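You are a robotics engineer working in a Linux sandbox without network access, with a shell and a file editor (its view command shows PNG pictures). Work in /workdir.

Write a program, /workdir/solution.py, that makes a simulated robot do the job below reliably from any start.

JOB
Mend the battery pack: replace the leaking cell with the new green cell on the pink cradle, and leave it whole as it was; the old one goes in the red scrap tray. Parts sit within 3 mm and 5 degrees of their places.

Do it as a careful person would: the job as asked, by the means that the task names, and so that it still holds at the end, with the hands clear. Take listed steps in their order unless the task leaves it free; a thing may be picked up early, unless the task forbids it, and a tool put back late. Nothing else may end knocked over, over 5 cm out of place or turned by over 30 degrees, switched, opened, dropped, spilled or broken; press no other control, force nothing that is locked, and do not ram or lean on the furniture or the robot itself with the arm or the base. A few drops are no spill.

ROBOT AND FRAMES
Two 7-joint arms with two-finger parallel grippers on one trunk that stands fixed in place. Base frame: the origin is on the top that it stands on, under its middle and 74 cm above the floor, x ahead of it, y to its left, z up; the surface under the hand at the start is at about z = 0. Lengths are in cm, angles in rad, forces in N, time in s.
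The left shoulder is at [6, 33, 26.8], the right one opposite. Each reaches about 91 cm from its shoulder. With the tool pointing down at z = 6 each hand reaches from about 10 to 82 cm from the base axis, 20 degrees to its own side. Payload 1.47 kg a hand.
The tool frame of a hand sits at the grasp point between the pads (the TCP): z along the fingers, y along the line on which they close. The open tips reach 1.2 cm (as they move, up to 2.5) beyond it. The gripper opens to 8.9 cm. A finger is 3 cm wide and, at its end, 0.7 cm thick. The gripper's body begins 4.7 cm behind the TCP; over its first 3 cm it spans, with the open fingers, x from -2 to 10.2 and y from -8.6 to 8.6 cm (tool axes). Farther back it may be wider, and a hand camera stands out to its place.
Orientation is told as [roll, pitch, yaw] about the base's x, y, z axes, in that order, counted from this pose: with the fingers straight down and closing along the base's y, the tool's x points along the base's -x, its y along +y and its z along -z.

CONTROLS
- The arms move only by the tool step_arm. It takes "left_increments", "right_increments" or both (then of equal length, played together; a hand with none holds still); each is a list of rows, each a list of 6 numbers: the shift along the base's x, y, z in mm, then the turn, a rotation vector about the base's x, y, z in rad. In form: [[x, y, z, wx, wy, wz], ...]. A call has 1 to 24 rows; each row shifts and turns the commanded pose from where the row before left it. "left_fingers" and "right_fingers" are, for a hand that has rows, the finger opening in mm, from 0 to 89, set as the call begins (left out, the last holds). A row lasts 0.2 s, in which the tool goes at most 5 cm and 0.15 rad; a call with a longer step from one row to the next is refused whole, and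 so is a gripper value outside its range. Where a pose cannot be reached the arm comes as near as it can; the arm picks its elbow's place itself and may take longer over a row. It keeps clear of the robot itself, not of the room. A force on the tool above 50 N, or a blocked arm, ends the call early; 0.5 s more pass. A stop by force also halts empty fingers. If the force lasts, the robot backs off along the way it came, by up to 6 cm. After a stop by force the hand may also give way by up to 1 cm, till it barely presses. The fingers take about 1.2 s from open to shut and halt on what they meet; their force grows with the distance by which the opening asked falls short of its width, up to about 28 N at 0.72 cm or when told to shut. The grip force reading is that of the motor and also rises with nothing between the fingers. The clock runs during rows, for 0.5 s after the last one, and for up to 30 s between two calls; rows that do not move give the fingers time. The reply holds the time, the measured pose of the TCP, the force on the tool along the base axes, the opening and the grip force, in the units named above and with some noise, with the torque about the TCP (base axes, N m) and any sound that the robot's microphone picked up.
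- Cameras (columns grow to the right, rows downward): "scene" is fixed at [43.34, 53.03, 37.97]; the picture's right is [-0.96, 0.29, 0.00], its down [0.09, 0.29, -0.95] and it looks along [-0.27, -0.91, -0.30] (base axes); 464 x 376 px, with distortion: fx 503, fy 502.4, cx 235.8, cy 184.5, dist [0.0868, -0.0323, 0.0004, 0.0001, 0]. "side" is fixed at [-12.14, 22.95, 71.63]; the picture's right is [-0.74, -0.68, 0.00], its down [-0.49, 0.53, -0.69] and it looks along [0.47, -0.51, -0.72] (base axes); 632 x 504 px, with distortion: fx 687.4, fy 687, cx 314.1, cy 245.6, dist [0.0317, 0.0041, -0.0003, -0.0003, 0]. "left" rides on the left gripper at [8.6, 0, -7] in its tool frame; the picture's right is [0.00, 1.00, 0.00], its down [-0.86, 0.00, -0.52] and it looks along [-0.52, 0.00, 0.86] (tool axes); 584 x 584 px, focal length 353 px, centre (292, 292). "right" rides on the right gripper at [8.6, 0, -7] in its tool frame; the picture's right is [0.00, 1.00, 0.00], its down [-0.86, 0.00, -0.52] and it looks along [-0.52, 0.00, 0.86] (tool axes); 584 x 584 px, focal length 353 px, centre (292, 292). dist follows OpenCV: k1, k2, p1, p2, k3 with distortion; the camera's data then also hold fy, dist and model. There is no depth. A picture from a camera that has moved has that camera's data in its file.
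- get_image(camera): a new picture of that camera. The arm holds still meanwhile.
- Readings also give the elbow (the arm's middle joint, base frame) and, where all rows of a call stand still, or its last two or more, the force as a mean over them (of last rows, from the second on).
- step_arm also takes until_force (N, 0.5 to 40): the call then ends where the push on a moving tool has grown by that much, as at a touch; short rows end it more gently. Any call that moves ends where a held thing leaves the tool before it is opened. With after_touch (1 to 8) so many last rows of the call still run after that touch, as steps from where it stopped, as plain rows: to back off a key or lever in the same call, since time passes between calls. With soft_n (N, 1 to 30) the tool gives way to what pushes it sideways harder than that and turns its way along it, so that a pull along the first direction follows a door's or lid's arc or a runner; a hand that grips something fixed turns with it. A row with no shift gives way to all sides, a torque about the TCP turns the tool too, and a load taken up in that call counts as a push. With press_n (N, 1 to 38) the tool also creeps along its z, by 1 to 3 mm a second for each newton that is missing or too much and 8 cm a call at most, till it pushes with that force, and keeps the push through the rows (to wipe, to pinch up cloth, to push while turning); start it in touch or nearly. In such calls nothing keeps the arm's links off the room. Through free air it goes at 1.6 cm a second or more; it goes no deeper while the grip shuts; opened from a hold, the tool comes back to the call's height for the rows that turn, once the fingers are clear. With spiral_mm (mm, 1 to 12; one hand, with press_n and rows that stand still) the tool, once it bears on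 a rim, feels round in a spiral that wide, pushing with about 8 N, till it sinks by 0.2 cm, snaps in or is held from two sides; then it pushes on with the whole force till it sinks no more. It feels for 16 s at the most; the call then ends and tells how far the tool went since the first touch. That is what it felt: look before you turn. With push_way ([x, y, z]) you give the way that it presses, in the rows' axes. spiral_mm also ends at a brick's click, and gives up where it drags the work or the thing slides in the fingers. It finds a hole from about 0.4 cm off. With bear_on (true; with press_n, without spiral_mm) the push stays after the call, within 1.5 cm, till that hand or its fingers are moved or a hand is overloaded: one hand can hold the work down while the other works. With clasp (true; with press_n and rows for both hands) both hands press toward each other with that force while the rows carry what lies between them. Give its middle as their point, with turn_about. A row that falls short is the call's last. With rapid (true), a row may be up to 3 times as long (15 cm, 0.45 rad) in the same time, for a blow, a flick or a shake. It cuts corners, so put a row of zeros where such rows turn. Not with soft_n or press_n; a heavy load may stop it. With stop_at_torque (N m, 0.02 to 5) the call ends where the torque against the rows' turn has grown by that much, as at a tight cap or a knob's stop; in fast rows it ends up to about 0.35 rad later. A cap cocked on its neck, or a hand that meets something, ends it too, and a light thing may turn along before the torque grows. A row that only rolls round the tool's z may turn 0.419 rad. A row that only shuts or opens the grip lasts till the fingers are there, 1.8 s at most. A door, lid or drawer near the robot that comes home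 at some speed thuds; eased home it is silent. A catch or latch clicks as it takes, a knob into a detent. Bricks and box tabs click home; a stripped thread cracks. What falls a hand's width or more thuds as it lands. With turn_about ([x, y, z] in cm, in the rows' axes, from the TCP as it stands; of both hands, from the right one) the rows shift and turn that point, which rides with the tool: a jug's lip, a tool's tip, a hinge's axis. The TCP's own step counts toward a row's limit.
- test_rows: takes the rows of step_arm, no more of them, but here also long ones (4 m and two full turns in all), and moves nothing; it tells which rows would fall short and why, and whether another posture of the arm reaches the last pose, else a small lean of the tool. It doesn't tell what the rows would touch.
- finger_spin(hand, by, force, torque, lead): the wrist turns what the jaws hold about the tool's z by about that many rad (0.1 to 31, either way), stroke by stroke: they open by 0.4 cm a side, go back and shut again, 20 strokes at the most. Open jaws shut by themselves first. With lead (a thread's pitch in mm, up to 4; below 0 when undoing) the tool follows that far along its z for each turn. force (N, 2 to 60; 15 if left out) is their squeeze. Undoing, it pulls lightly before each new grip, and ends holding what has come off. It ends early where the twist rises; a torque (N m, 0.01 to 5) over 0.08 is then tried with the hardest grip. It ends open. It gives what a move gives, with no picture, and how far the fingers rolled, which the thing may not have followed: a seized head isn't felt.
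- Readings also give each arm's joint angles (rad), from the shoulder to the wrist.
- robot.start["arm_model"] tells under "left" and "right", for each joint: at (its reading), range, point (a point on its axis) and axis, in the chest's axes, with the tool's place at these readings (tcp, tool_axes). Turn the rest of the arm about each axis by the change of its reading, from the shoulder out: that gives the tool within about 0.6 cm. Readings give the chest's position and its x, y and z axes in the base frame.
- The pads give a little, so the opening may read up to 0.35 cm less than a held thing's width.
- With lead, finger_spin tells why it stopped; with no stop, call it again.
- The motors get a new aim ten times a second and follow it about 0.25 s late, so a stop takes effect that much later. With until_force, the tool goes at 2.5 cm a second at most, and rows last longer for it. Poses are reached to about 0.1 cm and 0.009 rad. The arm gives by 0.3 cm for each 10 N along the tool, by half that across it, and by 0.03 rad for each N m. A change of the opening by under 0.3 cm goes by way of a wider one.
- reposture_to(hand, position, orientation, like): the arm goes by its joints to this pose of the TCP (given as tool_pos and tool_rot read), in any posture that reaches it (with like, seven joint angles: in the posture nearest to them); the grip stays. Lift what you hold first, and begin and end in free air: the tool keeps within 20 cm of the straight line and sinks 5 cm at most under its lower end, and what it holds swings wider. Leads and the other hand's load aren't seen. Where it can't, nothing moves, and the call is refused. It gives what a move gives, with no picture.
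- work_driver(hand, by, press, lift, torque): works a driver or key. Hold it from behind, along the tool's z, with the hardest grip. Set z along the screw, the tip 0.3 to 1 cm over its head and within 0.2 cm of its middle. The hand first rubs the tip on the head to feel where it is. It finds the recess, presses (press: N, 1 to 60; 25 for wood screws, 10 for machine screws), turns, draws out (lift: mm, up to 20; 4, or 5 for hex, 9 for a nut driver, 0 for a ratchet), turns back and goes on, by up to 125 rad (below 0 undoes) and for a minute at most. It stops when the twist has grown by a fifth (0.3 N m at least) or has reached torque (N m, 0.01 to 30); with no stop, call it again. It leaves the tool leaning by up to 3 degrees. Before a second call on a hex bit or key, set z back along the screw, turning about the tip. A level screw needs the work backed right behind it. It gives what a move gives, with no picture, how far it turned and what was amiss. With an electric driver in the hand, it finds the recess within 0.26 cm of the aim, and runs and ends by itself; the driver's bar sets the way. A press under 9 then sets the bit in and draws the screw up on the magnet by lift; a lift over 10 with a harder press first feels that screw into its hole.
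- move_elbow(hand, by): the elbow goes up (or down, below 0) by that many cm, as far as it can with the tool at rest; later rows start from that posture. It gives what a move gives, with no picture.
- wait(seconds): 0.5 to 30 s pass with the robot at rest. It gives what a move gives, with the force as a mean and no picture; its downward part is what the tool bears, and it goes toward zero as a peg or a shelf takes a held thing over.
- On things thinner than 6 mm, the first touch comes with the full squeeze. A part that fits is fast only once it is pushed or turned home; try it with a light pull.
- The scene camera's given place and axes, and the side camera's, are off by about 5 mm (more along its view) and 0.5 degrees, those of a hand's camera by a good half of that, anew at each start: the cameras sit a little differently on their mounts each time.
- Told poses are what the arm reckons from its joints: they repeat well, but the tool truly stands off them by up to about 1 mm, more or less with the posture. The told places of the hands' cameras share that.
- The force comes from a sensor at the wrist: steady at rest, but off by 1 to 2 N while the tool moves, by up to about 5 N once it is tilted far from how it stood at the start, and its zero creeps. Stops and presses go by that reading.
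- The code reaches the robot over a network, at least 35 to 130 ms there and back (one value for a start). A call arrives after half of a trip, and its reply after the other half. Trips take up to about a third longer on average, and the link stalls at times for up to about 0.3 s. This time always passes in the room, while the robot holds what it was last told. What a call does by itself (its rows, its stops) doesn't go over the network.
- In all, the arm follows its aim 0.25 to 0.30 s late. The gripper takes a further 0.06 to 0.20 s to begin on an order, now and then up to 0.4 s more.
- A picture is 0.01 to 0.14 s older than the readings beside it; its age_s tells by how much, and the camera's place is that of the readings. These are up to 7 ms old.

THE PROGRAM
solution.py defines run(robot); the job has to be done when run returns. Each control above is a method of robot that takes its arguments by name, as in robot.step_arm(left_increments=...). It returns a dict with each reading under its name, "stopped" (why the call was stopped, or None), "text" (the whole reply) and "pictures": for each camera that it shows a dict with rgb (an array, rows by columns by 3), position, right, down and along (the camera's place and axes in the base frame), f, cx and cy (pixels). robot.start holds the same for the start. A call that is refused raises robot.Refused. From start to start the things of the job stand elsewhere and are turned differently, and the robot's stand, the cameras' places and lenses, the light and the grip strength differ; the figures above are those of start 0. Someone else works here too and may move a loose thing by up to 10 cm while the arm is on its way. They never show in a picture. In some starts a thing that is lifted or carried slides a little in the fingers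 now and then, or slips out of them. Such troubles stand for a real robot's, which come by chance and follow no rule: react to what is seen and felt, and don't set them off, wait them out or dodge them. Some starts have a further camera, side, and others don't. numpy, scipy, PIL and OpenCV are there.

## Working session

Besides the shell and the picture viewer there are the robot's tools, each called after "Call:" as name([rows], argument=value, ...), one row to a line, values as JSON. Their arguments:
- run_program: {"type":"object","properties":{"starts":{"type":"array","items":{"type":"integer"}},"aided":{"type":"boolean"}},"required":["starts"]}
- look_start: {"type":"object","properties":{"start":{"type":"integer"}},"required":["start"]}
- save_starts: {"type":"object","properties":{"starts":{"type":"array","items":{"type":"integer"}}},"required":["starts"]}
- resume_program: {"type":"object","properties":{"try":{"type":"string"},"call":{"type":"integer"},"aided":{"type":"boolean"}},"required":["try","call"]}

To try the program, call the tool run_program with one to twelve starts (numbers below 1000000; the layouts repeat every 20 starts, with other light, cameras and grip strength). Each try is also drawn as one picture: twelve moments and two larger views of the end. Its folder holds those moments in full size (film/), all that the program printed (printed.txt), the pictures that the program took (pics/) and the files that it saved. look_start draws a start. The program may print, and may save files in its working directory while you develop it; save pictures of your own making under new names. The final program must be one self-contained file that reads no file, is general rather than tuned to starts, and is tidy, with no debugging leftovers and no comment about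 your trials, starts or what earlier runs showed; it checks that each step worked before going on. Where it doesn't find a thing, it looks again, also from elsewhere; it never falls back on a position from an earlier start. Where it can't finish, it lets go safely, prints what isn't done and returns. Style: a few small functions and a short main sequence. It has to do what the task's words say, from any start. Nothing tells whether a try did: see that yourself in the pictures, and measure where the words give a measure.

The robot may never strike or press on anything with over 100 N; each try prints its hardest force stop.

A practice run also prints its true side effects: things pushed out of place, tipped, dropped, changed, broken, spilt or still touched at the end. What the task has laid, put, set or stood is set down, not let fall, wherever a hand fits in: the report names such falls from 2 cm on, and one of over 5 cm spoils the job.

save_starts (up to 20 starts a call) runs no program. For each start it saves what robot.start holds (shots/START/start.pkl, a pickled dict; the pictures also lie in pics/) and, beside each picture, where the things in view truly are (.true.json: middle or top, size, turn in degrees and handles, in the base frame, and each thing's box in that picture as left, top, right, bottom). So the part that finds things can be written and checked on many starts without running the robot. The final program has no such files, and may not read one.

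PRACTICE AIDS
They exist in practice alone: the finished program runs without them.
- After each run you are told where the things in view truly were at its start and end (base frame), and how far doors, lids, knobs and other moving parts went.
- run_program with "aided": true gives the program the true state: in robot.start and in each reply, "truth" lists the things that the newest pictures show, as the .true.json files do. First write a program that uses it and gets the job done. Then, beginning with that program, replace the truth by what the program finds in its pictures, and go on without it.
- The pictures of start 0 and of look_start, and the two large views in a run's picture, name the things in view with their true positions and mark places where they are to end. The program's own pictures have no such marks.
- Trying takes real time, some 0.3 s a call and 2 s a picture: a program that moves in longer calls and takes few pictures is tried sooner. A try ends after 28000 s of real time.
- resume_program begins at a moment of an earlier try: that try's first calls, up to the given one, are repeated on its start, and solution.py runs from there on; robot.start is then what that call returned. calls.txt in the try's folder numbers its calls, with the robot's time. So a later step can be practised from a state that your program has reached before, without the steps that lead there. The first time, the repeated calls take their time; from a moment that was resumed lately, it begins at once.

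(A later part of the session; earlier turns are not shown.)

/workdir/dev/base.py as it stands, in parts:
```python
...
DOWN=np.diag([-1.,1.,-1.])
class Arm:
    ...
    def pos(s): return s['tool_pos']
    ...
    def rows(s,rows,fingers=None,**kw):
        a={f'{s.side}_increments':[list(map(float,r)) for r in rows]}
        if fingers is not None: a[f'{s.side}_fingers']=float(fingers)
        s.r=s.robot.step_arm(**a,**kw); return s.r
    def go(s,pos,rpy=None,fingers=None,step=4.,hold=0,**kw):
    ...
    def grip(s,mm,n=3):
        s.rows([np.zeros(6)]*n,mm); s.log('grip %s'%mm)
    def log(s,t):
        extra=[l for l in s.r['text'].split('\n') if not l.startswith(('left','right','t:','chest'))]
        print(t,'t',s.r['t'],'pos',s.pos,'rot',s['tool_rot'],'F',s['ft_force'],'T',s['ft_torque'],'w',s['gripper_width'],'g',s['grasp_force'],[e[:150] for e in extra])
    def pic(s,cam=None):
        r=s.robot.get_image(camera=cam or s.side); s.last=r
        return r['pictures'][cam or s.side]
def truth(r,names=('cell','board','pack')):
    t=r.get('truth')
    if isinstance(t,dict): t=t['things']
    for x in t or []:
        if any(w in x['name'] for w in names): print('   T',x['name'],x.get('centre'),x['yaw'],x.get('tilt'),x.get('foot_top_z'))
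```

View /workdir/pics/a.png

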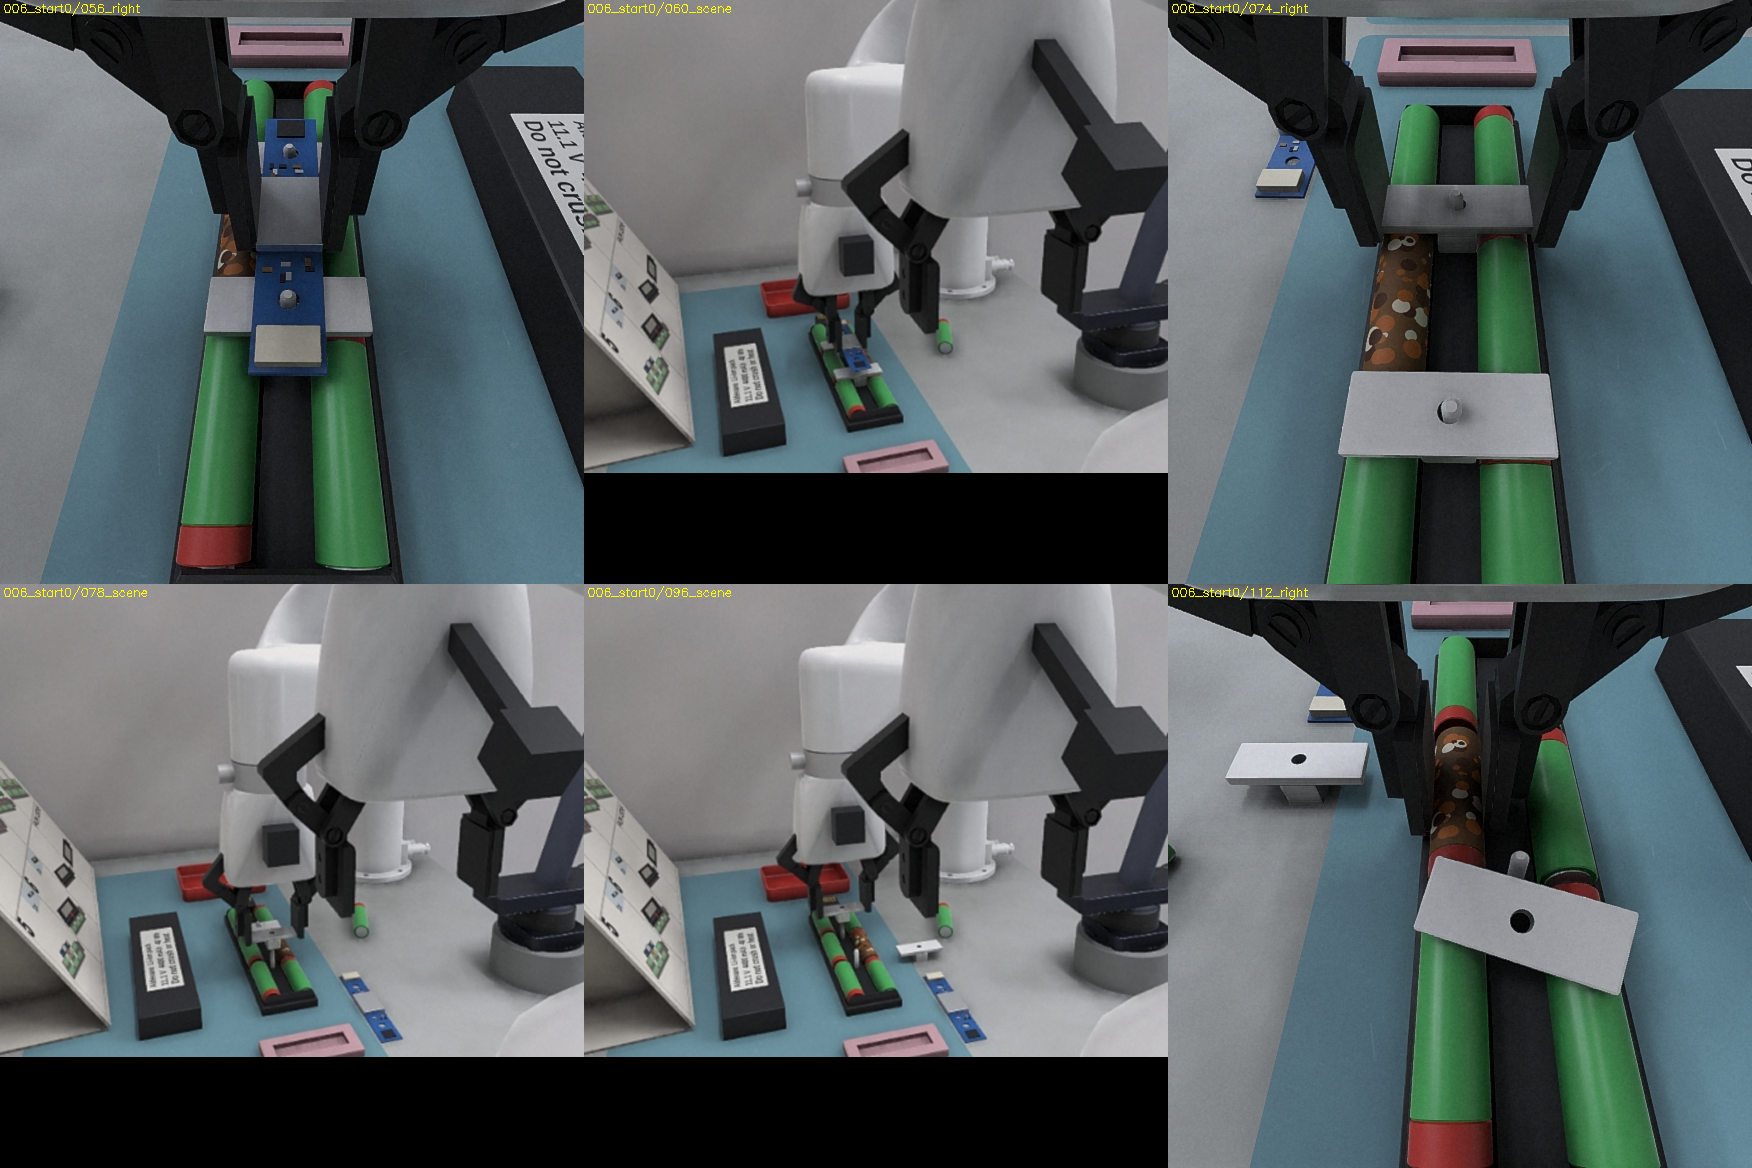

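```bash
cd /workdir; cat > dev/kin.py <<'E'
import numpy as np,pickle
from scipy.spatial.transform import Rotation as Rot
from scipy.optimize import least_squares
S=pickle.load(open('/workdir/shots/0/start.pkl','rb'))
def fk(side,q):
    m=S['arm_model'][side]; R=np.eye(3); t=np.zeros(3); pts=[]
    for p,a,d in zip(np.array(m['point']),np.array(m['axis']),np.array(q)-m['at']):
        pts.append(R@p+t)
        r=Rot.from_rotvec(a/np.linalg.norm(a)*d).as_matrix()
        t=t+R@(p-r@p); R=R@r
    pts.append(R@m['tcp']+t)
    return np.array(pts)+[0,0,26.8],R@np.array(m['tool_axes']).T
E
python3 - <<'E'
import sys; sys.path.insert(0,'dev')
from kin import *
np.set_printoptions(precision=2,suppress=True,linewidth=200)
print(fk('right',[1.225,-0.274,-0.482,2.784,-0.227,0.611,2.517])[0][2:])
for i in range(20):
    s=pickle.load(open(f'shots/{i}/start.pkl','rb'))
    print(i,np.array(s['left_joint angles']),s['left_elbow'],np.array(s['right_joint angles']),s['right_elbow'])
import cv2
ims=[]
for i in (1,6,9,14,17,18):
    s=pickle.load(open(f'shots/{i}/start.pkl','rb'))
    ims.append(s['pictures']['side']['rgb'][...,::-1]); print(i,s['pictures']['side']['position'])
cv2.imwrite('pics/a.png',np.vstack([np.hstack(ims[k*3:k*3+3]) for k in range(2)]))
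E
```

```text
[[  3.32 -40.45  55.01]
 [  7.12 -37.06  56.27]
 [ 23.77 -17.16  32.61]
 [ 23.77 -17.16  32.61]
 [ 28.27 -11.02  22.93]
 [ 28.34 -11.03   7.95]]
0 [ 0.76  0.06  0.08  1.68 -0.01  1.4  -2.29] [10.69, 27.92, 55.68] [-1.39 -1.09  0.93  2.44  0.79  1.56  2.29] [5.8, -8.21, 43.21]
1 [ 0.6   0.26  0.16  1.76 -0.04  1.13 -2.37] [15.81, 25.29, 53.8] [-1.05 -0.53  0.5   2.13  0.25  1.49  2.51] [2.79, -22.3, 54.4]
2 [ 0.35  0.33  0.35  1.54 -0.12  1.29 -2.43] [18.71, 26.51, 52.9] [-1.05 -0.34  0.76  2.11  0.24  1.29  2.75] [6.1, -25.89, 55.69]
3 [ 0.81  0.13  0.09  1.61 -0.01  1.4  -2.24] [11.92, 26.1, 55.09] [-1.13 -0.68  0.64  2.44  0.4   1.3   2.41] [2.39, -18.01, 52.31]
4 [ 0.76  0.07  0.1   1.7  -0.01  1.37 -2.28] [11.0, 27.61, 55.59] [-0.88 -0.67  0.47  2.3   0.28  1.46  2.6 ] [-1.29, -20.39, 52.68]
5 [ 0.48  0.17  0.23  1.74 -0.04  1.24 -2.42] [14.32, 27.31, 54.8] [-0.86 -0.64  0.49  2.21  0.29  1.51  2.67] [-1.11, -20.82, 53.01]
6 [ 0.68  0.21  0.06  1.65 -0.01  1.28 -2.4 ] [14.61, 25.71, 54.31] [-0.97 -1.13  0.44  2.64  0.4   1.59  2.38] [-6.01, -11.51, 43.5]
7 [ 0.43  0.16  0.29  1.69 -0.05  1.29 -2.41] [14.2, 27.6, 54.9] [-1.09 -0.52  0.55  2.11  0.27  1.49  2.52] [3.41, -22.19, 54.41]
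8 [ 0.72  0.32  0.1   1.5  -0.04  1.32 -2.32] [16.41, 23.2, 52.9] [-1.11 -1.15  0.62  2.54  0.56  1.65  2.36] [-2.22, -9.21, 42.7]
9 [ 0.83  0.14  0.07  1.54 -0.01  1.46 -2.24] [12.0, 25.9, 55.12] [-1.08 -0.77  0.57  2.5   0.4   1.34  2.39] [0.41, -16.4, 50.91]
10 [ 0.49  0.16  0.23  1.61 -0.04  1.38 -2.42] [14.01, 27.4, 54.88] [-0.92 -0.65  0.36  2.23  0.22  1.53  2.5 ] [-0.79, -20.9, 53.11]
11 [ 0.57  0.31  0.24  1.69 -0.08  1.15 -2.31] [17.01, 24.52, 53.1] [-0.94 -1.14  0.46  2.71  0.42  1.53  2.39] [-6.71, -11.8, 43.29]
12 [ 0.43  0.14  0.27  1.63 -0.04  1.38 -2.44] [13.6, 27.99, 55.11] [-1.03 -0.95  0.41  2.37  0.34  1.67  2.4 ] [-2.99, -13.79, 47.7]
13 [ 0.72  0.33  0.1   1.47 -0.03  1.35 -2.32] [16.42, 23.11, 52.9] [-0.94 -1.15  0.41  2.7   0.38  1.56  2.37] [-6.91, -11.8, 43.2]
14 [ 0.76  0.04  0.08  1.71 -0.    1.39 -2.3 ] [10.38, 28.3, 55.9] [-1.03 -0.73  0.4   2.31  0.27  1.52  2.41] [-0.39, -18.3, 51.89]
15 [ 0.76  0.04  0.08  1.75 -0.    1.35 -2.3 ] [10.39, 28.29, 55.91] [-0.93 -0.69  0.49  2.26  0.31  1.52  2.59] [-1.09, -19.29, 52.3]
16 [ 0.63  0.24  0.12  1.7  -0.03  1.21 -2.38] [15.21, 25.5, 54.09] [-0.94 -1.12  0.52  2.69  0.46  1.52  2.42] [-6.3, -11.8, 43.69]
17 [ 0.77  0.1   0.1   1.76 -0.01  1.28 -2.26] [11.51, 26.91, 55.39] [-1.   -1.08  0.44  2.5   0.39  1.67  2.4 ] [-4.9, -11.9, 44.8]
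18 [ 0.76  0.03  0.07  1.81 -0.    1.3  -2.31] [10.19, 28.49, 55.89] [-1.15 -1.12  0.64  2.44  0.57  1.7   2.39] [-1.31, -9.41, 43.4]
19 [ 0.62  0.05  0.22  1.69 -0.01  1.41 -2.29] [10.7, 28.2, 55.79] [-1.08 -1.13  0.63  2.55  0.56  1.62  2.4 ] [-2.89, -9.78, 43.21]
1 [-4.03 17.47 81.11]
6 [-86.76  88.46 153.32]
9 [-73.41  82.41  79.86]
14 [-30.15  33.09 105.81]
17 [-51.93  68.04 116.48]
18 [-17.23  27.51  69.58]
```

View /workdir/pics/a.png

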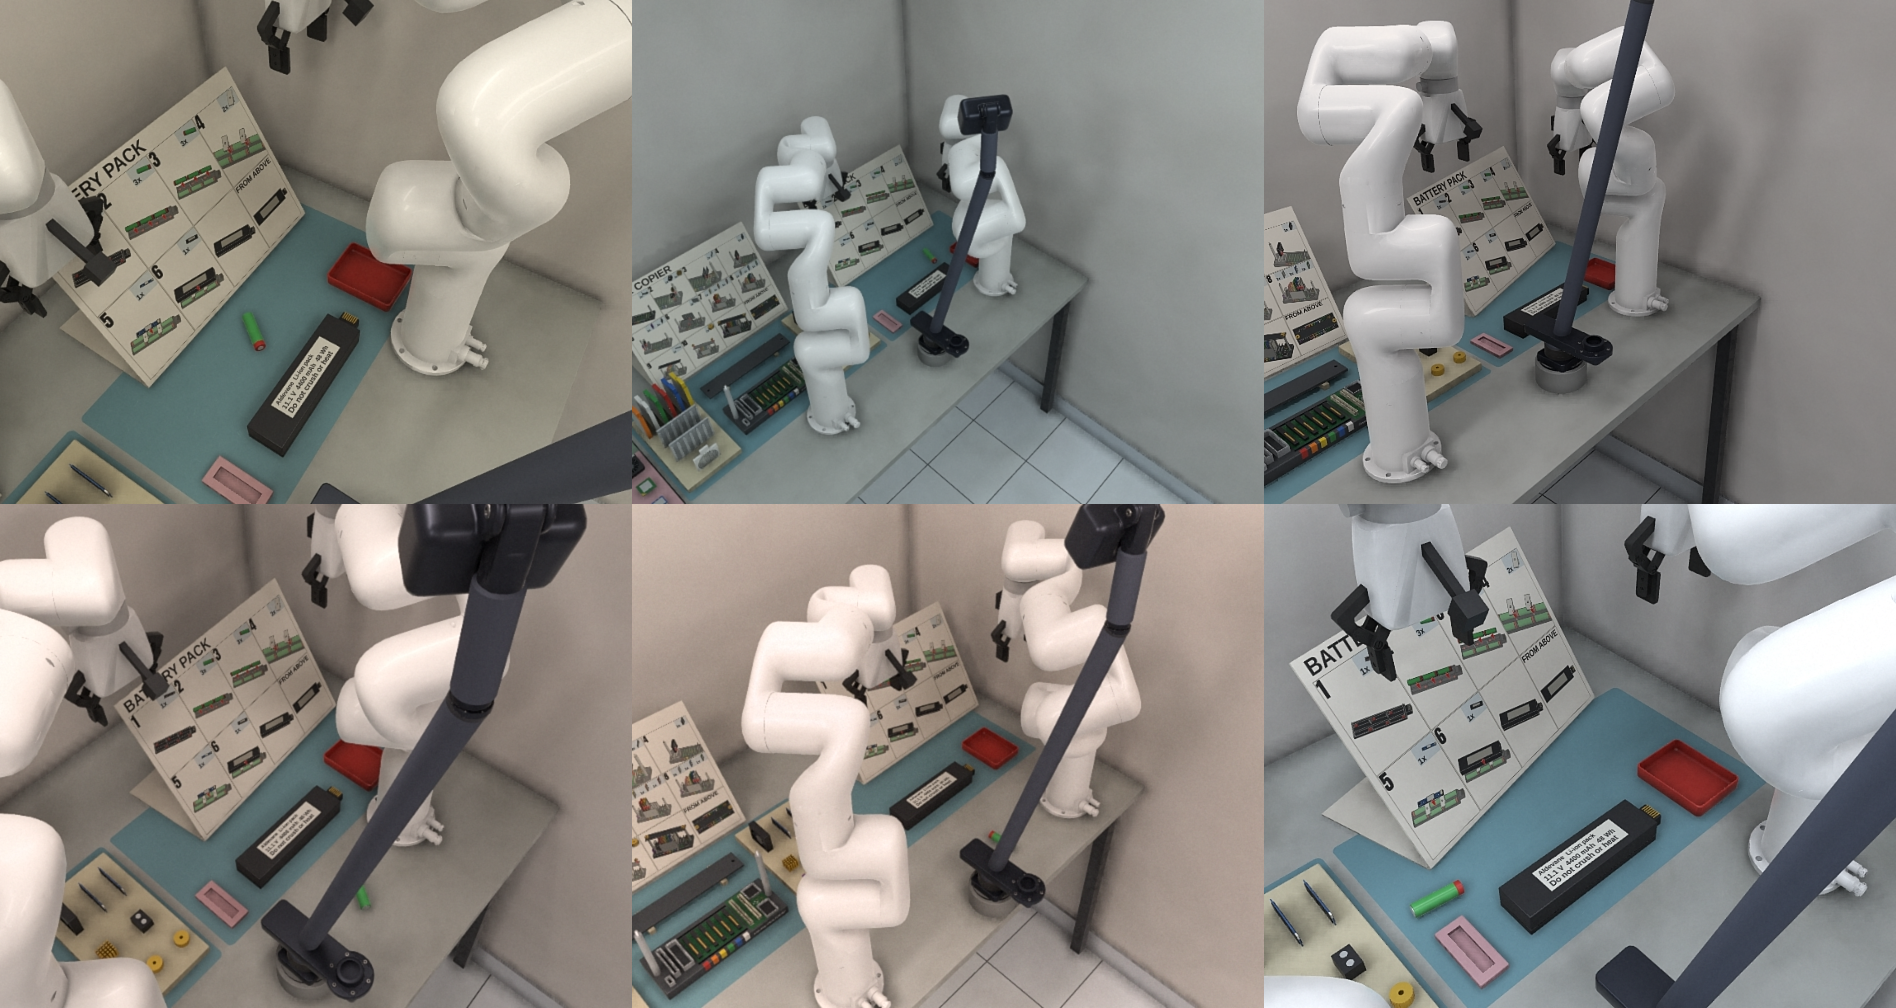

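View /workdir/runs/006_start0/film.png

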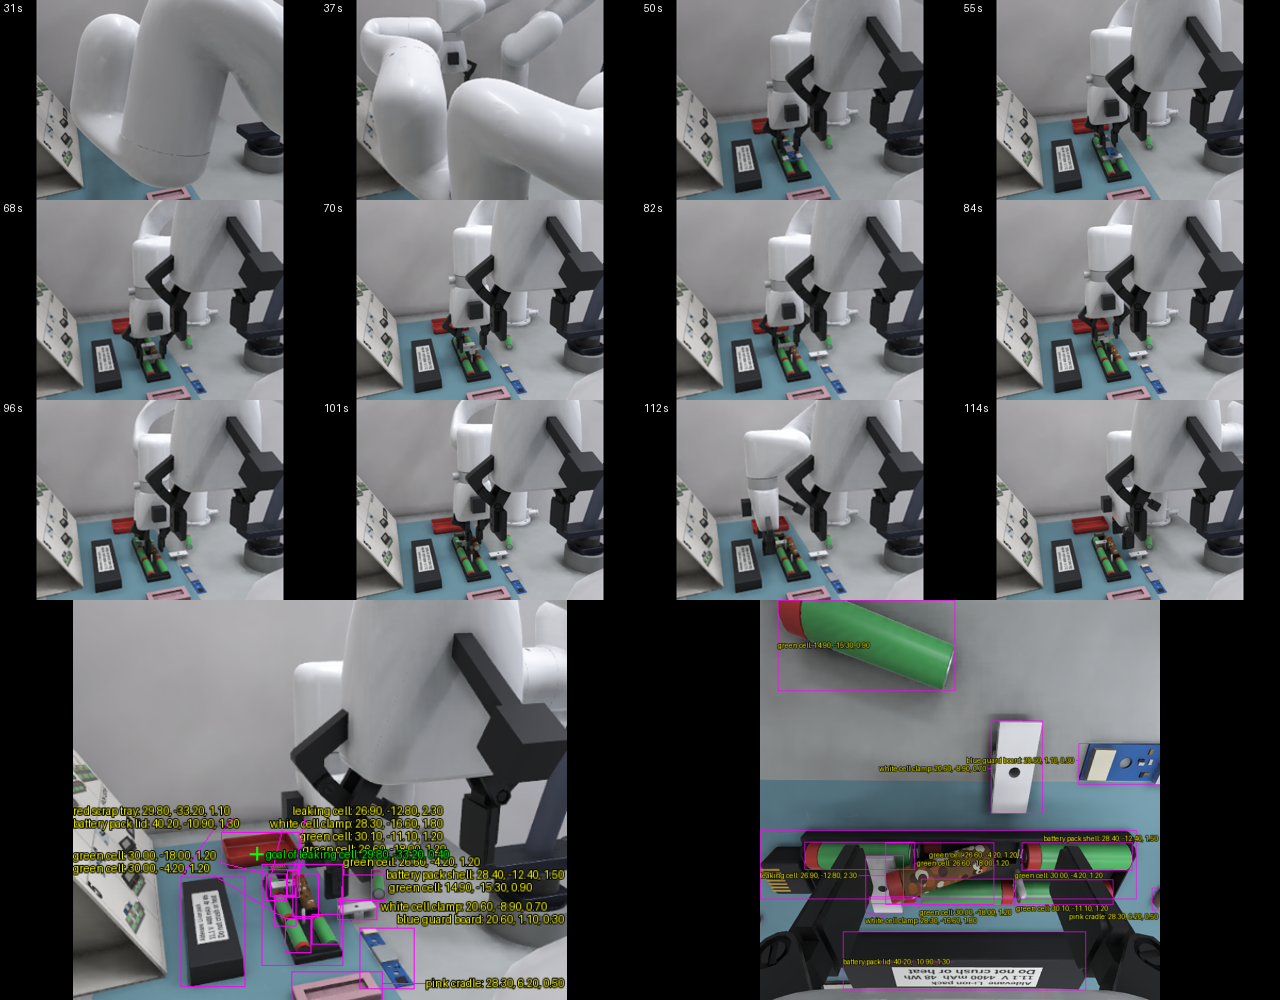

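```bash
cd /workdir; python3 - <<'E'
import sys; sys.path.insert(0,'dev')
from kin import *
np.set_printoptions(precision=2,suppress=True,linewidth=200)
D=np.diag([-1.,1,-1])
def ik(side,p,R,ey,q0):
    lo,hi=np.array(S['arm_model'][side]['range']).T
    def f(q):
        P,M=fk(side,q); return np.r_[P[-1]-p,20*Rot.from_matrix(M@R.T).as_rotvec(),.1*(P[3,1]-ey)]
    r=least_squares(f,q0,bounds=(lo,hi)); return r.x,r.cost,fk(side,r.x)[0]
for px,py in((18.3,-16),(18.3,-11),(23.3,-11),(28.3,-11)):
  for tilt in(.3,.5,.7):
    R=Rot.from_euler('y',tilt).as_matrix()@Rot.from_euler('z',np.pi/2).as_matrix()@D
    tip=np.array([px,py-12.8,1.7]); q,c,P=ik('right',tip-R[:,2]*2.5,R,-22,[-1,-.5,1,2.5,.3,1.3,.8])
    print(px,py,tilt,q,round(c,2),P[3],P[4])
for p in([35,-38,50],[30,-36,55],[40,-38,45]):
  for ey in (-33,-25):
    q,c,P=ik('right',np.array(p),D,ey,[-1,-.5,.5,2.1,.3,1.3,2.5]);print(p,q,c,P[3],P[4])
E
cat dev/base.py > solution.py; cat >> solution.py <<'E'
def run(robot):
    L=Arm(robot,'left'); R=Arm(robot,'right')
    T=robot.start['truth']
    if isinstance(T,dict): T=T['things']
    g=lambda n:[t for t in T if t['name']==n][0]
    x,y,_=g('battery pack lid')['centre']
    p=[0,0,-np.pi/2]
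    def rep(A,pos,rpy,like):
        try:
            A.r=robot.reposture_to(hand=A.side,position=list(map(float,pos)),orientation=list(map(float,rpy)),like=like); A.log('rep %s'%np.round(pos,1)); print(A['joint angles'],A['elbow'])
        except robot.Refused as e: print('REFUSED',e)
    park=lambda:rep(R,[33,-36,52],[0,0,0],[-.5,-.7,.3,1.9,.2,1.9,2.8])
    park()
    L.go([L.pos[0]-6,L.pos[1],34],[0,0,0])
    L.go([28,-5,33],[0,0,np.pi/2]); L.pic()
    L.go([15,-12,33],[0,0,np.pi]); L.pic()
    L.go([24,-5,33],p); L.pic()
    L.go([24,-23,30],p); L.pic(); print(L['joint angles'])
    L.go([x,y,10],p);L.pic()
    t=g('red scrap tray')['centre']
    L.go([t[0],t[1],8],p,fingers=25); L.go([t[0],t[1],4],p);L.pic();L.pic('side');print(L['joint angles']);L.go([t[0],t[1],8],p)
    L.go([x,y,10],p)
    L.go([x,y,10],[0,0,np.pi],fingers=89);L.pic()
    c=g('green cell'); a=np.radians(c['yaw'])%np.pi
    for yaw in (a,a+np.pi if a<1.7 else a-np.pi):
        L.go([x,y,10],[0,0,np.pi/2+.2],fingers=35)
        L.go([x,y,10],[0,0,yaw])
        L.go([*c['centre'][:2],8],[0,0,yaw]);L.go([*c['centre'][:2],3.2],[0,0,yaw]);print('CELL',yaw,L['joint angles']);L.pic();L.go([*c['centre'][:2],8],[0,0,yaw])
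        L.go([x,y,10],[0,0,yaw])
    L.go([x,y,10],[0,0,np.pi/2],fingers=89);L.pic()
    L.go([x-1.7,y-6.9,6],[0,0,np.pi/2],fingers=26)
    L.go([x,y,10],[0,0,np.pi]);L.go([x,y,10],p,fingers=72);L.go([x,y,4],p)
    tilt=np.clip((34-np.hypot(x-6,y-12.8+33))/32,0,.7)
    rot=Rot.from_euler('y',tilt)*Rot.from_euler('z',np.pi/2); M=rot.as_matrix()@DOWN
    at=np.array([x,y-12.8,1.7])-M[:,2]*2.5
    rep(R,at+[0,-1,8],rot.as_euler('xyz'),[-1,-.45,1.2,2.8,.5,.3,1.3])
    R.go(at+[0,0,1.2],fingers=0,hold=4)
    R.go(at-[0,0,.5],until_force=4)
    R.rows([np.zeros(6)]*5,press_n=15,bear_on=True,push_way=[0,0,-1]);R.log('press');print(R['joint angles'],R['elbow'])
    L.grip(45,2)
    L.rows([[0,0,1.5,0,0,0]]*8);L.log('pull');L.pic('side');R.pic();truth(R.last,('pack',))
    R.r=R.last
    R.go(at+[0,-1,8]);park()
E
```

```text
18.3 -16 0.3 [-0.41 -0.77  0.89  3.1   0.74  1.08  1.28] 0.0 [ -8.9  -22.    50.11] [ 19.39 -26.59  29.81]
18.3 -16 0.5 [-0.73 -0.49  1.05  2.94  0.56  1.09  1.3 ] 0.0 [  0.57 -22.    53.92] [ 24.89 -26.8   29.06]
18.3 -16 0.7 [-1.3  -0.35  1.54  2.77  0.46  1.18  1.33] 0.0 [  8.42 -22.    54.36] [ 30.17 -26.97  27.24]
18.3 -11 0.3 [-0.36 -0.78  1.06  3.03  0.89  1.14  1.38] 0.0 [ -9.99 -22.    49.37] [ 19.2  -22.36  29.87]
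18.3 -11 0.5 [-0.66 -0.48  1.16  2.88  0.68  1.12  1.41] 0.0 [ -0.32 -22.    53.73] [ 24.75 -22.58  29.15]
18.3 -11 0.7 [-1.23 -0.33  1.63  2.73  0.55  1.2   1.43] 0.0 [  7.7  -22.    54.41] [ 30.05 -22.75  27.33]
23.3 -11 0.3 [-0.59 -0.53  1.1   2.89  0.72  0.97  1.39] 0.0 [ -1.98 -22.    53.29] [ 24.18 -22.47  29.87]
23.3 -11 0.5 [-1.03 -0.37  1.41  2.73  0.57  1.08  1.42] 0.0 [  5.39 -22.    54.46] [ 29.73 -22.7   29.15]
23.3 -11 0.7 [-1.67 -0.33  1.98  2.57  0.47  1.22  1.44] 0.0 [ 11.98 -22.    53.81] [ 35.04 -22.84  27.34]
28.3 -11 0.3 [-0.92 -0.39  1.32  2.75  0.61  0.91  1.41] 0.0 [  4.03 -22.    54.39] [ 29.16 -22.58  29.88]
28.3 -11 0.5 [-1.47 -0.33  1.78  2.57  0.5   1.08  1.44] 0.0 [ 10.07 -22.    54.16] [ 34.72 -22.79  29.16]
28.3 -11 0.7 [-2.02 -0.39  2.26  2.39  0.43  1.26  1.45] 0.0 [ 15.75 -22.    52.69] [ 40.03 -22.91  27.35]
[35, -38, 50] [-0.05 -0.44 -0.07  1.65 -0.03  1.92  3.01] 3.263113082416894e-28 [ -1.71 -33.    55.55] [ 27.46 -37.02  74.68]
[35, -38, 50] [-0.79 -0.49  0.36  1.65  0.18  1.95  2.74] 3.114459068134322e-28 [  0.72 -25.    54.98] [ 28.   -35.03  74.68]
[30, -36, 55] [-0.03 -0.47 -0.05  1.5  -0.02  2.12  3.05] 1.5256563762258948e-05 [ -2.7  -32.95  55.27] [ 22.43 -35.33  79.68]
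[30, -36, 55] [-0.74 -0.52  0.3   1.49  0.17  2.14  2.75] 3.3955648413662733e-25 [ -0.4  -25.    54.75] [ 22.97 -33.11  79.68]
[40, -38, 45] [-0.06 -0.37 -0.06  1.76 -0.02  1.75  3.02] 7.474209621102045e-26 [  0.36 -33.    56.03] [ 32.45 -37.07  69.68]
[40, -38, 45] [-0.87 -0.44  0.5   1.75  0.21  1.78  2.77] 1.4261838581218755e-22 [  2.58 -25.    55.27] [ 32.93 -35.21  69.68]
```

Call:
run_program(starts=[9,14,17,8], aided=true)

```text
start 9: the program crashed; ended at 62 s after 48 calls; force stops 0; side effects: bp shell is still touched; bp lid is still touched; picture: runs/007_start9/film.png
truly, at the start (base frame, cm): green cell middle [8.8, -9.9, 0.9], turned 23.0 degrees; battery pack lid middle [18.3, -16.0, 2.2], turned -90.0 degrees; scrap top [19.8, -38.2, 0.4], turned 0.0 degrees; red scrap tray middle [19.8, -38.2, 1.1], turned 0.0 degrees; battery leaflet middle [44.7, -22.0, 13.3], turned -74.0 degrees; copier memory module middle [34.3, 10.9, 2.3], turned -90.0 degrees; battery pack shell middle [18.3, -17.3, 1.5], turned -90.0 degrees; copier memory module middle [34.3, 14.9, 2.3], turned -90.0 degrees; black power module middle [24.8, 12.4, 2.7], turned -90.0 degrees; pink cradle middle [18.3, 1.2, 0.5], turned 0.0 degrees; square case fan middle [34.3, 19.9, 3.4], turned -90.0 degrees; knurled thumb nut middle [17.8, 10.2, 2.4], turned 90.0 degrees; parts rack middle [27.3, 15.4, 0.9], turned -90.0 degrees; gold heat sink middle [24.8, 19.4, 2.8], turned -90.0 degrees; knurled thumb nut middle [17.8, 15.7, 2.4], turned 90.0 degrees
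truly, at the end (base frame, cm): green cell middle [8.8, -9.9, 0.9], turned 23.0 degrees; green cell middle [20.0, -22.9, 1.2], turned 90.0 degrees; battery pack lid middle [18.2, -16.0, 3.3], turned -90.0 degrees; leaking cell middle [16.6, -16.0, 1.2], turned -90.0 degrees; scrap top [19.8, -38.2, 0.4], turned 0.0 degrees; battery pack shell middle [18.2, -17.3, 1.5], turned -90.0 degrees; red scrap tray middle [19.8, -38.2, 1.1], turned 0.0 degrees; pink cradle middle [18.3, 1.2, 0.5], turned 0.0 degrees; battery leaflet middle [44.7, -22.0, 13.3], turned -74.0 degrees; knurled thumb nut middle [17.8, 10.2, 2.4], turned 90.0 degrees; black power module middle [24.8, 12.4, 2.7], turned -90.0 degrees; copier memory module middle [34.3, 10.9, 2.3], turned -90.0 degrees; knurled thumb nut middle [17.8, 15.7, 2.4], turned 90.0 degrees; parts rack middle [27.3, 15.4, 0.9], turned -90.0 degrees; copier memory module middle [34.3, 14.9, 2.3], turned -90.0 degrees
 [0.003 0.    1.574] F [-0.3 -0.1  0.2] T [ 0.02 -0.03  0.  ] w 2.64 g 0.1 []
go [ 18.3 -16.   10. ] t 46.7 pos [ 18.43 -15.86   9.95] rot [0.005 0.    3.142] F [-0.1  0.   0.4] T [ 0.   -0.02  0.  ] w 2.64 g 0.1 []
go [ 18.3 -16.   10. ] t 49.8 pos [ 18.28 -16.05   9.99] rot [-0.002 -0.004 -1.571] F [-0.4  0.   0.5] T [ 0.02 -0.06  0.  ] w 7.2 g 0.0 []
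go [ 18.3 -16.    4. ] t 51.0 pos [ 18.3  -16.02   3.95] rot [-0.003  0.007 -1.574] F [-0.2 -0.1  0.5] T [ 0.02 -0.02  0.01] w 7.23 g 0.1 []
rep [ 19.8 -29.8  11.7] t 53.2 pos [ 19.74 -29.78  11.65] rot [ 0.658 -0.002  1.569] F [ 0.1 -0.1 -0.1] T [ 0.02  0.03 -0.01] w 8.88 g 0.2 []
[-0.005 -0.374  0.12   2.777  0.105  1.395  1.611] [  0.21 -32.32  56.  ]
go [ 19.83 -28.8    4.88] t 55.1 pos [ 19.85 -28.78   4.93] rot [0.66  0.    1.569] F [ 0.   0.1 -0.4] T [-0.02  0.04  0.01] w 0.0 g 22.5 []
go [ 19.83 -28.8    3.18] t 56.4 pos [ 19.9  -28.79   4.01] rot [0.66  0.    1.569] F [ 0.2 -0.2  1.2] T [ 0.    0.   -0.01] w 0.0 g 22.5 ["stopped in row 1 (right hand): the force on the tool changed by as much as was asked; the commanded pose now lies on the row's line, as far along as t"]
press t 58.1 pos [ 19.93 -28.79   3.99] rot [ 0.667 -0.002  1.569] F [-1.9 -0.3 14.9] T [0.05 0.21 0.  ] w 0.0 g 22.5 []
[ 0.005 -0.084  0.154  2.815  0.126  1.073  1.627] [  8.71 -32.21  56.41]
grip 45 t 59.8 pos [ 18.36 -16.     4.01] rot [-1.000e-03  3.000e-03 -1.574e+00] F [2.  0.1 1.2] T [ 0.   -0.02  0.  ] w 5.91 g 28.1 []
pull t 62.0 pos [ 18.25 -15.98   5.15] rot [-1.000e-03  3.000e-03 -1.574e+00] F [-0.2 -0.1 -0.1] T [ 0.03 -0.02  0.  ] w 5.91 g 27.7 ['heard: pop']
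   T battery pack lid [18.2, -16.0, 3.3] -90.0 0 [2.1, 4.6]
   T battery pack shell [18.2, -17.3, 1.5] -90.0 0 [0.0, 3.0]
Traceback (most recent call last):
  File "solution.py", line 81, in run
    R.go(at+[0,-1,8]);park()
    ~~~~^^^^^^^^^^^^^
  File "solution.py", line 17, in go
    d=np.array(pos,float)-s.pos
                          ^^^^^
  File "solution.py", line 9, in pos
    def pos(s): return s['tool_pos']
                       ~^^^^^^^^^^^^
  File "solution.py", line 7, in __getitem__
    def __getitem__(s,k): return np.array(s.r[f'{s.side}_{k}'])
                                          ~~~^^^^^^^^^^^^^^^^^
KeyError: 'right_tool_pos'

start 14: the program crashed; ended at 57 s after 48 calls; force stops 0; side effects: bp shell is still touched; bp lid is still touched; picture: runs/007_start14/film.png
truly, at the start (base frame, cm): green cell middle [2.0, -15.8, 0.9], turned -34.0 degrees; battery pack lid middle [18.3, -16.0, 2.2], turned -90.0 degrees; scrap top [19.8, -38.2, 0.4], turned 0.0 degrees; battery leaflet middle [41.1, -25.6, 13.3], turned -85.0 degrees; copier memory module middle [34.3, 10.9, 2.3], turned -90.0 degrees; red scrap tray middle [19.8, -38.2, 1.1], turned 0.0 degrees; copier memory module middle [34.3, 14.9, 2.3], turned -90.0 degrees; black power module middle [24.8, 12.4, 2.7], turned -90.0 degrees; square case fan middle [34.3, 19.9, 3.4], turned -90.0 degrees; pink cradle middle [18.3, 1.2, 0.5], turned 0.0 degrees; parts rack middle [27.3, 15.4, 0.9], turned -90.0 degrees; knurled thumb nut middle [17.8, 10.2, 2.4], turned 90.0 degrees; gold heat sink middle [24.8, 19.4, 2.8], turned -90.0 degrees; battery pack shell middle [18.3, -17.3, 1.5], turned -90.0 degrees; knurled thumb nut middle [17.8, 15.7, 2.4],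 turned 90.0 degrees
truly, at the end (base frame, cm): green cell middle [2.0, -15.8, 0.9], turned -34.0 degrees; green cell middle [20.1, -9.1, 1.2], turned 90.0 degrees; green cell middle [20.1, -16.0, 1.2], turned 90.0 degrees; green cell middle [20.1, -22.9, 1.2], turned 90.0 degrees; battery pack lid middle [18.3, -16.0, 3.4], turned -90.0 degrees; scrap top [19.8, -38.2, 0.4], turned 0.0 degrees; battery pack shell middle [18.3, -17.3, 1.5], turned -90.0 degrees; red scrap tray middle [19.8, -38.2, 1.1], turned 0.0 degrees; pink cradle middle [18.3, 1.2, 0.5], turned 0.0 degrees; battery leaflet middle [41.1, -25.6, 13.3], turned -85.0 degrees; knurled thumb nut middle [17.8, 10.2, 2.4], turned 90.0 degrees; black power module middle [24.8, 12.4, 2.7], turned -90.0 degrees; copier memory module middle [34.3, 10.9, 2.3], turned -90.0 degrees; parts rack middle [27.3, 15.4, 0.9], turned -90.0 degrees; copier memory module middle [34.3, 14.9, 2.3], turned -90.0 degrees; gold heat sink middle [24.8, 19.4, 2.8], turned -90.0 degrees
16.78  11.43] rot [ 0.002  0.    -0.843] F [ 0.1 -0.1  0. ] T [0.01 0.02 0.  ] w 2.64 g 0.1 []
go [ 18.3 -16.   10. ] t 41.1 pos [ 18.25 -15.83  10.08] rot [0.000e+00 2.000e-03 3.135e+00] F [ 0.1 -0.1  0.2] T [0.01 0.02 0.  ] w 2.64 g 0.0 []
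go [ 18.3 -16.   10. ] t 44.1 pos [ 18.29 -16.04   9.95] rot [ 0.003 -0.003 -1.565] F [ 0.  -0.1  0. ] T [ 0.02 -0.01  0.  ] w 7.15 g 0.1 []
go [ 18.3 -16.    4. ] t 45.2 pos [ 18.3  -15.97   4.04] rot [-0.002 -0.002 -1.569] F [ 0.5  0.1 -0.1] T [-0.01  0.07  0.  ] w 7.15 g 0.1 []
rep [ 19.8 -29.8  11.7] t 47.3 pos [ 19.82 -29.79  11.66] rot [ 0.656 -0.002  1.573] F [-0.2  0.3  0.4] T [-0.03 -0.06  0.04] w 8.88 g 0.0 []
[-0.016 -0.374  0.133  2.775  0.106  1.395  1.606] [  0.21 -32.2   55.99]
go [ 19.83 -28.8    4.88] t 49.2 pos [ 19.82 -28.85   4.91] rot [0.658 0.002 1.575] F [ 0.   0.3 -0.1] T [-0.03  0.    0.05] w 0.0 g 17.8 []
go [ 19.83 -28.8    3.18] t 50.8 pos [ 19.89 -28.85   4.01] rot [0.659 0.002 1.575] F [-0.2 -0.3  1.3] T [-0.02 -0.05  0.04] w 0.0 g 18.0 ["stopped in row 1 (right hand): the force on the tool changed by as much as was asked; the commanded pose now lies on the row's line, as far along as t"]
press t 52.4 pos [ 19.9  -28.85   3.99] rot [0.665 0.    1.574] F [-2.2  0.  15.1] T [0.02 0.16 0.07] w 0.0 g 18.3 []
[-0.007 -0.086  0.168  2.819  0.122  1.072  1.627] [  8.71 -32.09  56.4 ]
grip 45 t 54.0 pos [ 18.29 -15.96   4.05] rot [-0.002 -0.004 -1.569] F [0.7 0.2 0.4] T [ 0.   -0.01  0.  ] w 5.92 g 28.1 []
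pull t 56.3 pos [ 18.27 -15.97   5.19] rot [-0.002 -0.004 -1.569] F [ 0.   0.1 -0.5] T [-0.02  0.    0.  ] w 5.92 g 28.0 ['heard: pop']
   T battery pack lid [18.3, -16.0, 3.4] -90.0 0 [2.1, 4.6]
   T battery pack shell [18.3, -17.3, 1.5] -90.0 0 [0.0, 3.0]
Traceback (most recent call last):
  File "solution.py", line 81, in run
    R.go(at+[0,-1,8]);park()
    ~~~~^^^^^^^^^^^^^
  File "solution.py", line 17, in go
    d=np.array(pos,float)-s.pos
                          ^^^^^
  File "solution.py", line 9, in pos
    def pos(s): return s['tool_pos']
                       ~^^^^^^^^^^^^
  File "solution.py", line 7, in __getitem__
    def __getitem__(s,k): return np.array(s.r[f'{s.side}_{k}'])
                                          ~~~^^^^^^^^^^^^^^^^^
KeyError: 'right_tool_pos'

start 17: the program crashed; ended at 76 s after 48 calls; force stops 0; side effects: bp shell is still touched; bp lid is still touched; picture: runs/007_start17/film.png
truly, at the start (base frame, cm): green cell middle [7.8, -12.2, 0.9], turned 3.0 degrees; battery pack lid middle [28.3, -11.0, 2.2], turned -90.0 degrees; scrap top [29.8, -33.2, 0.4], turned 0.0 degrees; battery leaflet middle [53.4, -24.0, 13.3], turned -89.0 degrees; red scrap tray middle [29.8, -33.2, 1.1], turned 0.0 degrees; battery pack shell middle [28.3, -12.3, 1.5], turned -90.0 degrees; pink cradle middle [28.3, 6.2, 0.5], turned 0.0 degrees; copier memory module middle [44.3, 15.9, 2.3], turned -90.0 degrees; black power module middle [34.8, 17.4, 2.7], turned -90.0 degrees; knurled thumb nut middle [27.8, 15.2, 2.4], turned 90.0 degrees; copier memory module middle [44.3, 19.9, 2.3], turned -90.0 degrees; parts rack middle [37.3, 20.4, 0.9], turned -90.0 degrees; gold heat sink middle [34.8, 24.4, 2.8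], turned -90.0 degrees; square case fan middle [44.3, 24.9, 3.4], turned -90.0 degrees
truly, at the end (base frame, cm): green cell middle [26.7, -4.1, 1.2], turned -90.0 degrees; green cell middle [7.8, -12.2, 0.9], turned 3.0 degrees; green cell middle [26.7, -17.9, 1.2], turned -90.0 degrees; green cell middle [30.1, -17.9, 1.2], turned 90.0 degrees; battery pack lid middle [28.3, -11.0, 3.4], turned -90.0 degrees; leaking cell middle [26.6, -11.0, 1.2], turned -90.0 degrees; scrap top [29.8, -33.2, 0.4], turned 0.0 degrees; battery pack shell middle [28.3, -12.3, 1.5], turned -90.0 degrees; red scrap tray middle [29.8, -33.2, 1.1], turned 0.0 degrees; pink cradle middle [28.3, 6.2, 0.5], turned 0.0 degrees; battery leaflet middle [53.4, -24.0, 13.3], turned -89.0 degrees; knurled thumb nut middle [27.8, 15.2, 2.4], turned 90.0 degrees; black power module middle [34.8, 17.4, 2.7], turned -90.0 degrees; copier memory module middle [44.3, 15.9, 2.3], turned -90.0 degrees; knurled thumb nut middle [27.8, 20.7, 2.4], turned 90.0 degrees; parts rack middle [37.3, 20.4, 0.9], turned -90.0 degrees
[ 26.62 -17.88   6.  ] rot [-0.002  0.     1.572] F [ 0.2 -0.3  0.3] T [0.04 0.03 0.  ] w 2.61 g 0.2 []
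go [ 28.3 -11.   10. ] t 60.6 pos [ 28.23 -11.01   9.9 ] rot [ 3.000e-03  5.000e-03 -3.142e+00] F [ 0.1 -0.2  0.3] T [0.04 0.01 0.  ] w 2.61 g 0.1 []
go [ 28.3 -11.   10. ] t 63.6 pos [ 28.39 -11.03  10.11] rot [ 0.002 -0.004 -1.562] F [ 0.1 -0.2  0.3] T [0.04 0.02 0.  ] w 7.16 g 0.0 []
go [ 28.3 -11.    4. ] t 64.7 pos [ 28.3  -11.08   4.06] rot [ 0.     0.002 -1.581] F [-0.2 -0.3  0.6] T [ 0.03 -0.02  0.  ] w 7.16 g 0.1 []
rep [ 29.1 -24.8  12.1] t 66.8 pos [ 29.06 -24.76  12.07] rot [0.309 0.002 1.575] F [ 1.7  0.1 -0.1] T [0.   0.23 0.01] w 8.88 g 0.0 []
[-0.215 -0.412  0.49   2.697  0.276  1.138  1.621] [ -0.82 -28.99  55.49]
go [ 29.06 -23.8    5.28] t 68.6 pos [ 29.02 -23.83   5.28] rot [0.309 0.005 1.573] F [1.5 0.3 0.4] T [-0.03  0.19  0.02] w 0.0 g 20.6 []
go [ 29.06 -23.8    3.58] t 70.0 pos [ 29.14 -23.79   4.24] rot [0.309 0.003 1.571] F [ 1.9 -0.2  1.1] T [-0.01  0.22  0.01] w 0.0 g 20.6 ["stopped in row 1 (right hand): the force on the tool changed by as much as was asked; the commanded pose now lies on the row's line, as far along as t"]
press t 71.7 pos [ 29.15 -23.79   4.23] rot [0.312 0.003 1.573] F [-2.8 -0.7 14.7] T [0.01 0.36 0.02] w 0.0 g 20.8 []
[-0.236 -0.134  0.569  2.761  0.23   0.808  1.702] [  7.11 -30.41  56.38]
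grip 45 t 73.1 pos [ 28.29 -11.01   3.98] rot [ 0.     0.    -1.581] F [-0.3  0.2  0.9] T [-0.01  0.01  0.  ] w 5.91 g 28.1 []
pull t 75.3 pos [ 28.31 -11.03   5.14] rot [ 0.     0.    -1.581] F [ 0.  -0.3 -0.2] T [0.05 0.   0.  ] w 5.91 g 28.5 ['heard: pop']
   T battery pack lid [28.3, -11.0, 3.4] -90.0 0 [2.1, 4.6]
   T battery pack shell [28.3, -12.3, 1.5] -90.0 0 [0.0, 3.0]
Traceback (most recent call last):
  File "solution.py", line 81, in run
    R.go(at+[0,-1,8]);park()
    ~~~~^^^^^^^^^^^^^
  File "solution.py", line 17, in go
    d=np.array(pos,float)-s.pos
                          ^^^^^
  File "solution.py", line 9, in pos
    def pos(s): return s['tool_pos']
                       ~^^^^^^^^^^^^
  File "solution.py", line 7, in __getitem__
    def __getitem__(s,k): return np.array(s.r[f'{s.side}_{k}'])
                                          ~~~^^^^^^^^^^^^^^^^^
KeyError: 'right_tool_pos'

start 8: the program crashed; ended at 67 s after 48 calls; force stops 0; side effects: bp shell is still touched; bp lid is still touched; picture: runs/007_start8/film.png
truly, at the start (base frame, cm): green cell middle [35.2, -14.1, 0.9], turned -157.0 degrees; battery pack lid middle [23.3, -11.0, 2.2], turned -90.0 degrees; scrap top [24.8, -33.2, 0.4], turned 0.0 degrees; battery leaflet middle [54.0, -16.1, 13.3], turned -101.0 degrees; red scrap tray middle [24.8, -33.2, 1.1], turned 0.0 degrees; copier memory module middle [39.3, 15.9, 2.3], turned -90.0 degrees; battery pack shell middle [23.3, -12.3, 1.5], turned -90.0 degrees; pink cradle middle [23.3, 6.2, 0.5], turned 0.0 degrees; copier memory module middle [39.3, 19.9, 2.3], turned -90.0 degrees; black power module middle [29.8, 17.4, 2.7], turned -90.0 degrees; knurled thumb nut middle [22.8, 15.2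, 2.4], turned 90.0 degrees; parts rack middle [32.3, 20.4, 0.9], turned -90.0 degrees; square case fan middle [39.3, 24.9, 3.4], turned -90.0 degrees; gold heat sink middle [29.8, 24.4, 2.8], turned -90.0 degrees; knurled thumb nut middle [22.8, 20.7, 2.4], turned 90.0 degrees
truly, at the end (base frame, cm): green cell middle [35.2, -14.1, 0.9], turned -157.0 degrees; green cell middle [25.1, -17.9, 1.2], turned 90.0 degrees; battery pack lid middle [23.2, -11.0, 3.4], turned -90.0 degrees; scrap top [24.8, -33.2, 0.4], turned 0.0 degrees; battery pack shell middle [23.2, -12.3, 1.5], turned -90.0 degrees; red scrap tray middle [24.8, -33.2, 1.1], turned 0.0 degrees; pink cradle middle [23.3, 6.2, 0.5], turned 0.0 degrees; knurled thumb nut middle [22.8, 15.2, 2.4], turned 90.0 degrees; black power module middle [29.8, 17.4, 2.7], turned -90.0 degrees; battery leaflet middle [54.0, -16.1, 13.3], turned -101.0 degrees; copier memory module middle [39.3, 15.9, 2.3], turned -90.0 degrees; knurled thumb nut middle [22.8, 20.7, 2.4], turned 90.0 degrees; parts rack middle [32.3, 20.4, 0.9], turned -90.0 degrees; copier memory module middle [39.3, 19.9, 2.3], turned -90.0 degrees; gold heat sink middle [29.8, 24.4, 2.8], turned -90.0 degrees; purple boot stick middle [22.8, 25.4, 3.3], turned -90.0 degrees
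1.58 -17.97   5.97] rot [-0.002 -0.011  1.578] F [ 0.3 -0.5  0.8] T [ 0.    0.   -0.01] w 2.64 g 0.0 []
go [ 23.3 -11.   10. ] t 52.7 pos [ 23.31 -10.99  10.05] rot [0.005 0.005 3.14 ] F [ 0.1 -0.1  0.3] T [ 0.03  0.01 -0.02] w 2.64 g 0.0 []
go [ 23.3 -11.   10. ] t 55.7 pos [ 23.39 -10.93  10.09] rot [-0.002 -0.002 -1.571] F [ 0.4 -0.2  0.2] T [0.05 0.03 0.01] w 7.16 g 0.1 []
go [ 23.3 -11.    4. ] t 56.7 pos [ 23.24 -11.04   3.97] rot [-0.002 -0.002 -1.572] F [ 0.  -0.3  0.1] T [ 0.05 -0.01  0.  ] w 7.16 g 0.1 []
rep [ 24.4 -24.8  12. ] t 58.8 pos [ 24.37 -24.76  11.91] rot [0.452 0.005 1.575] F [0.1 0.  0.1] T [0.   0.02 0.  ] w 8.88 g 0.0 []
[-0.106 -0.424  0.4    2.735  0.265  1.264  1.653] [ -1.4  -30.11  55.5 ]
go [ 24.39 -23.8    5.15] t 60.5 pos [ 24.4  -23.81   5.24] rot [ 0.454 -0.002  1.574] F [ 0.3  0.  -0.1] T [0.   0.05 0.01] w 0.0 g 21.6 []
go [ 24.39 -23.8    3.45] t 61.9 pos [ 24.44 -23.78   4.17] rot [ 0.454 -0.002  1.572] F [ 0.4 -0.3  0.7] T [-0.01  0.06  0.  ] w 0.0 g 21.9 ["stopped in row 1 (right hand): the force on the tool changed by as much as was asked; the commanded pose now lies on the row's line, as far along as t"]
press t 63.5 pos [ 24.45 -23.78   4.16] rot [ 4.570e-01 -1.000e-03  1.574e+00] F [-2.3 -0.2 14.3] T [ 0.07  0.19 -0.01] w 0.0 g 21.7 []
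[-0.115 -0.143  0.463  2.794  0.26   0.93   1.691] [  6.71 -30.7   56.49]
grip 45 t 65.1 pos [ 23.29 -11.     4.  ] rot [ 0.    -0.003 -1.572] F [2.  0.3 1. ] T [ 0.01 -0.04 -0.01] w 5.88 g 28.1 []
pull t 67.2 pos [ 23.25 -11.04   5.19] rot [-0.002 -0.003 -1.572] F [-0.1  0.1 -0.2] T [0. 0. 0.] w 5.88 g 27.8 ['heard: pop']
   T battery pack lid [23.2, -11.0, 3.4] -90.0 0 [2.1, 4.6]
   T battery pack shell [23.2, -12.3, 1.5] -90.0 0 [0.0, 3.0]
Traceback (most recent call last):
  File "solution.py", line 81, in run
    R.go(at+[0,-1,8]);park()
    ~~~~^^^^^^^^^^^^^
  File "solution.py", line 17, in go
    d=np.array(pos,float)-s.pos
                          ^^^^^
  File "solution.py", line 9, in pos
    def pos(s): return s['tool_pos']
                       ~^^^^^^^^^^^^
  File "solution.py", line 7, in __getitem__
    def __getitem__(s,k): return np.array(s.r[f'{s.side}_{k}'])
                                          ~~~^^^^^^^^^^^^^^^^^
KeyError: 'right_tool_pos'
```

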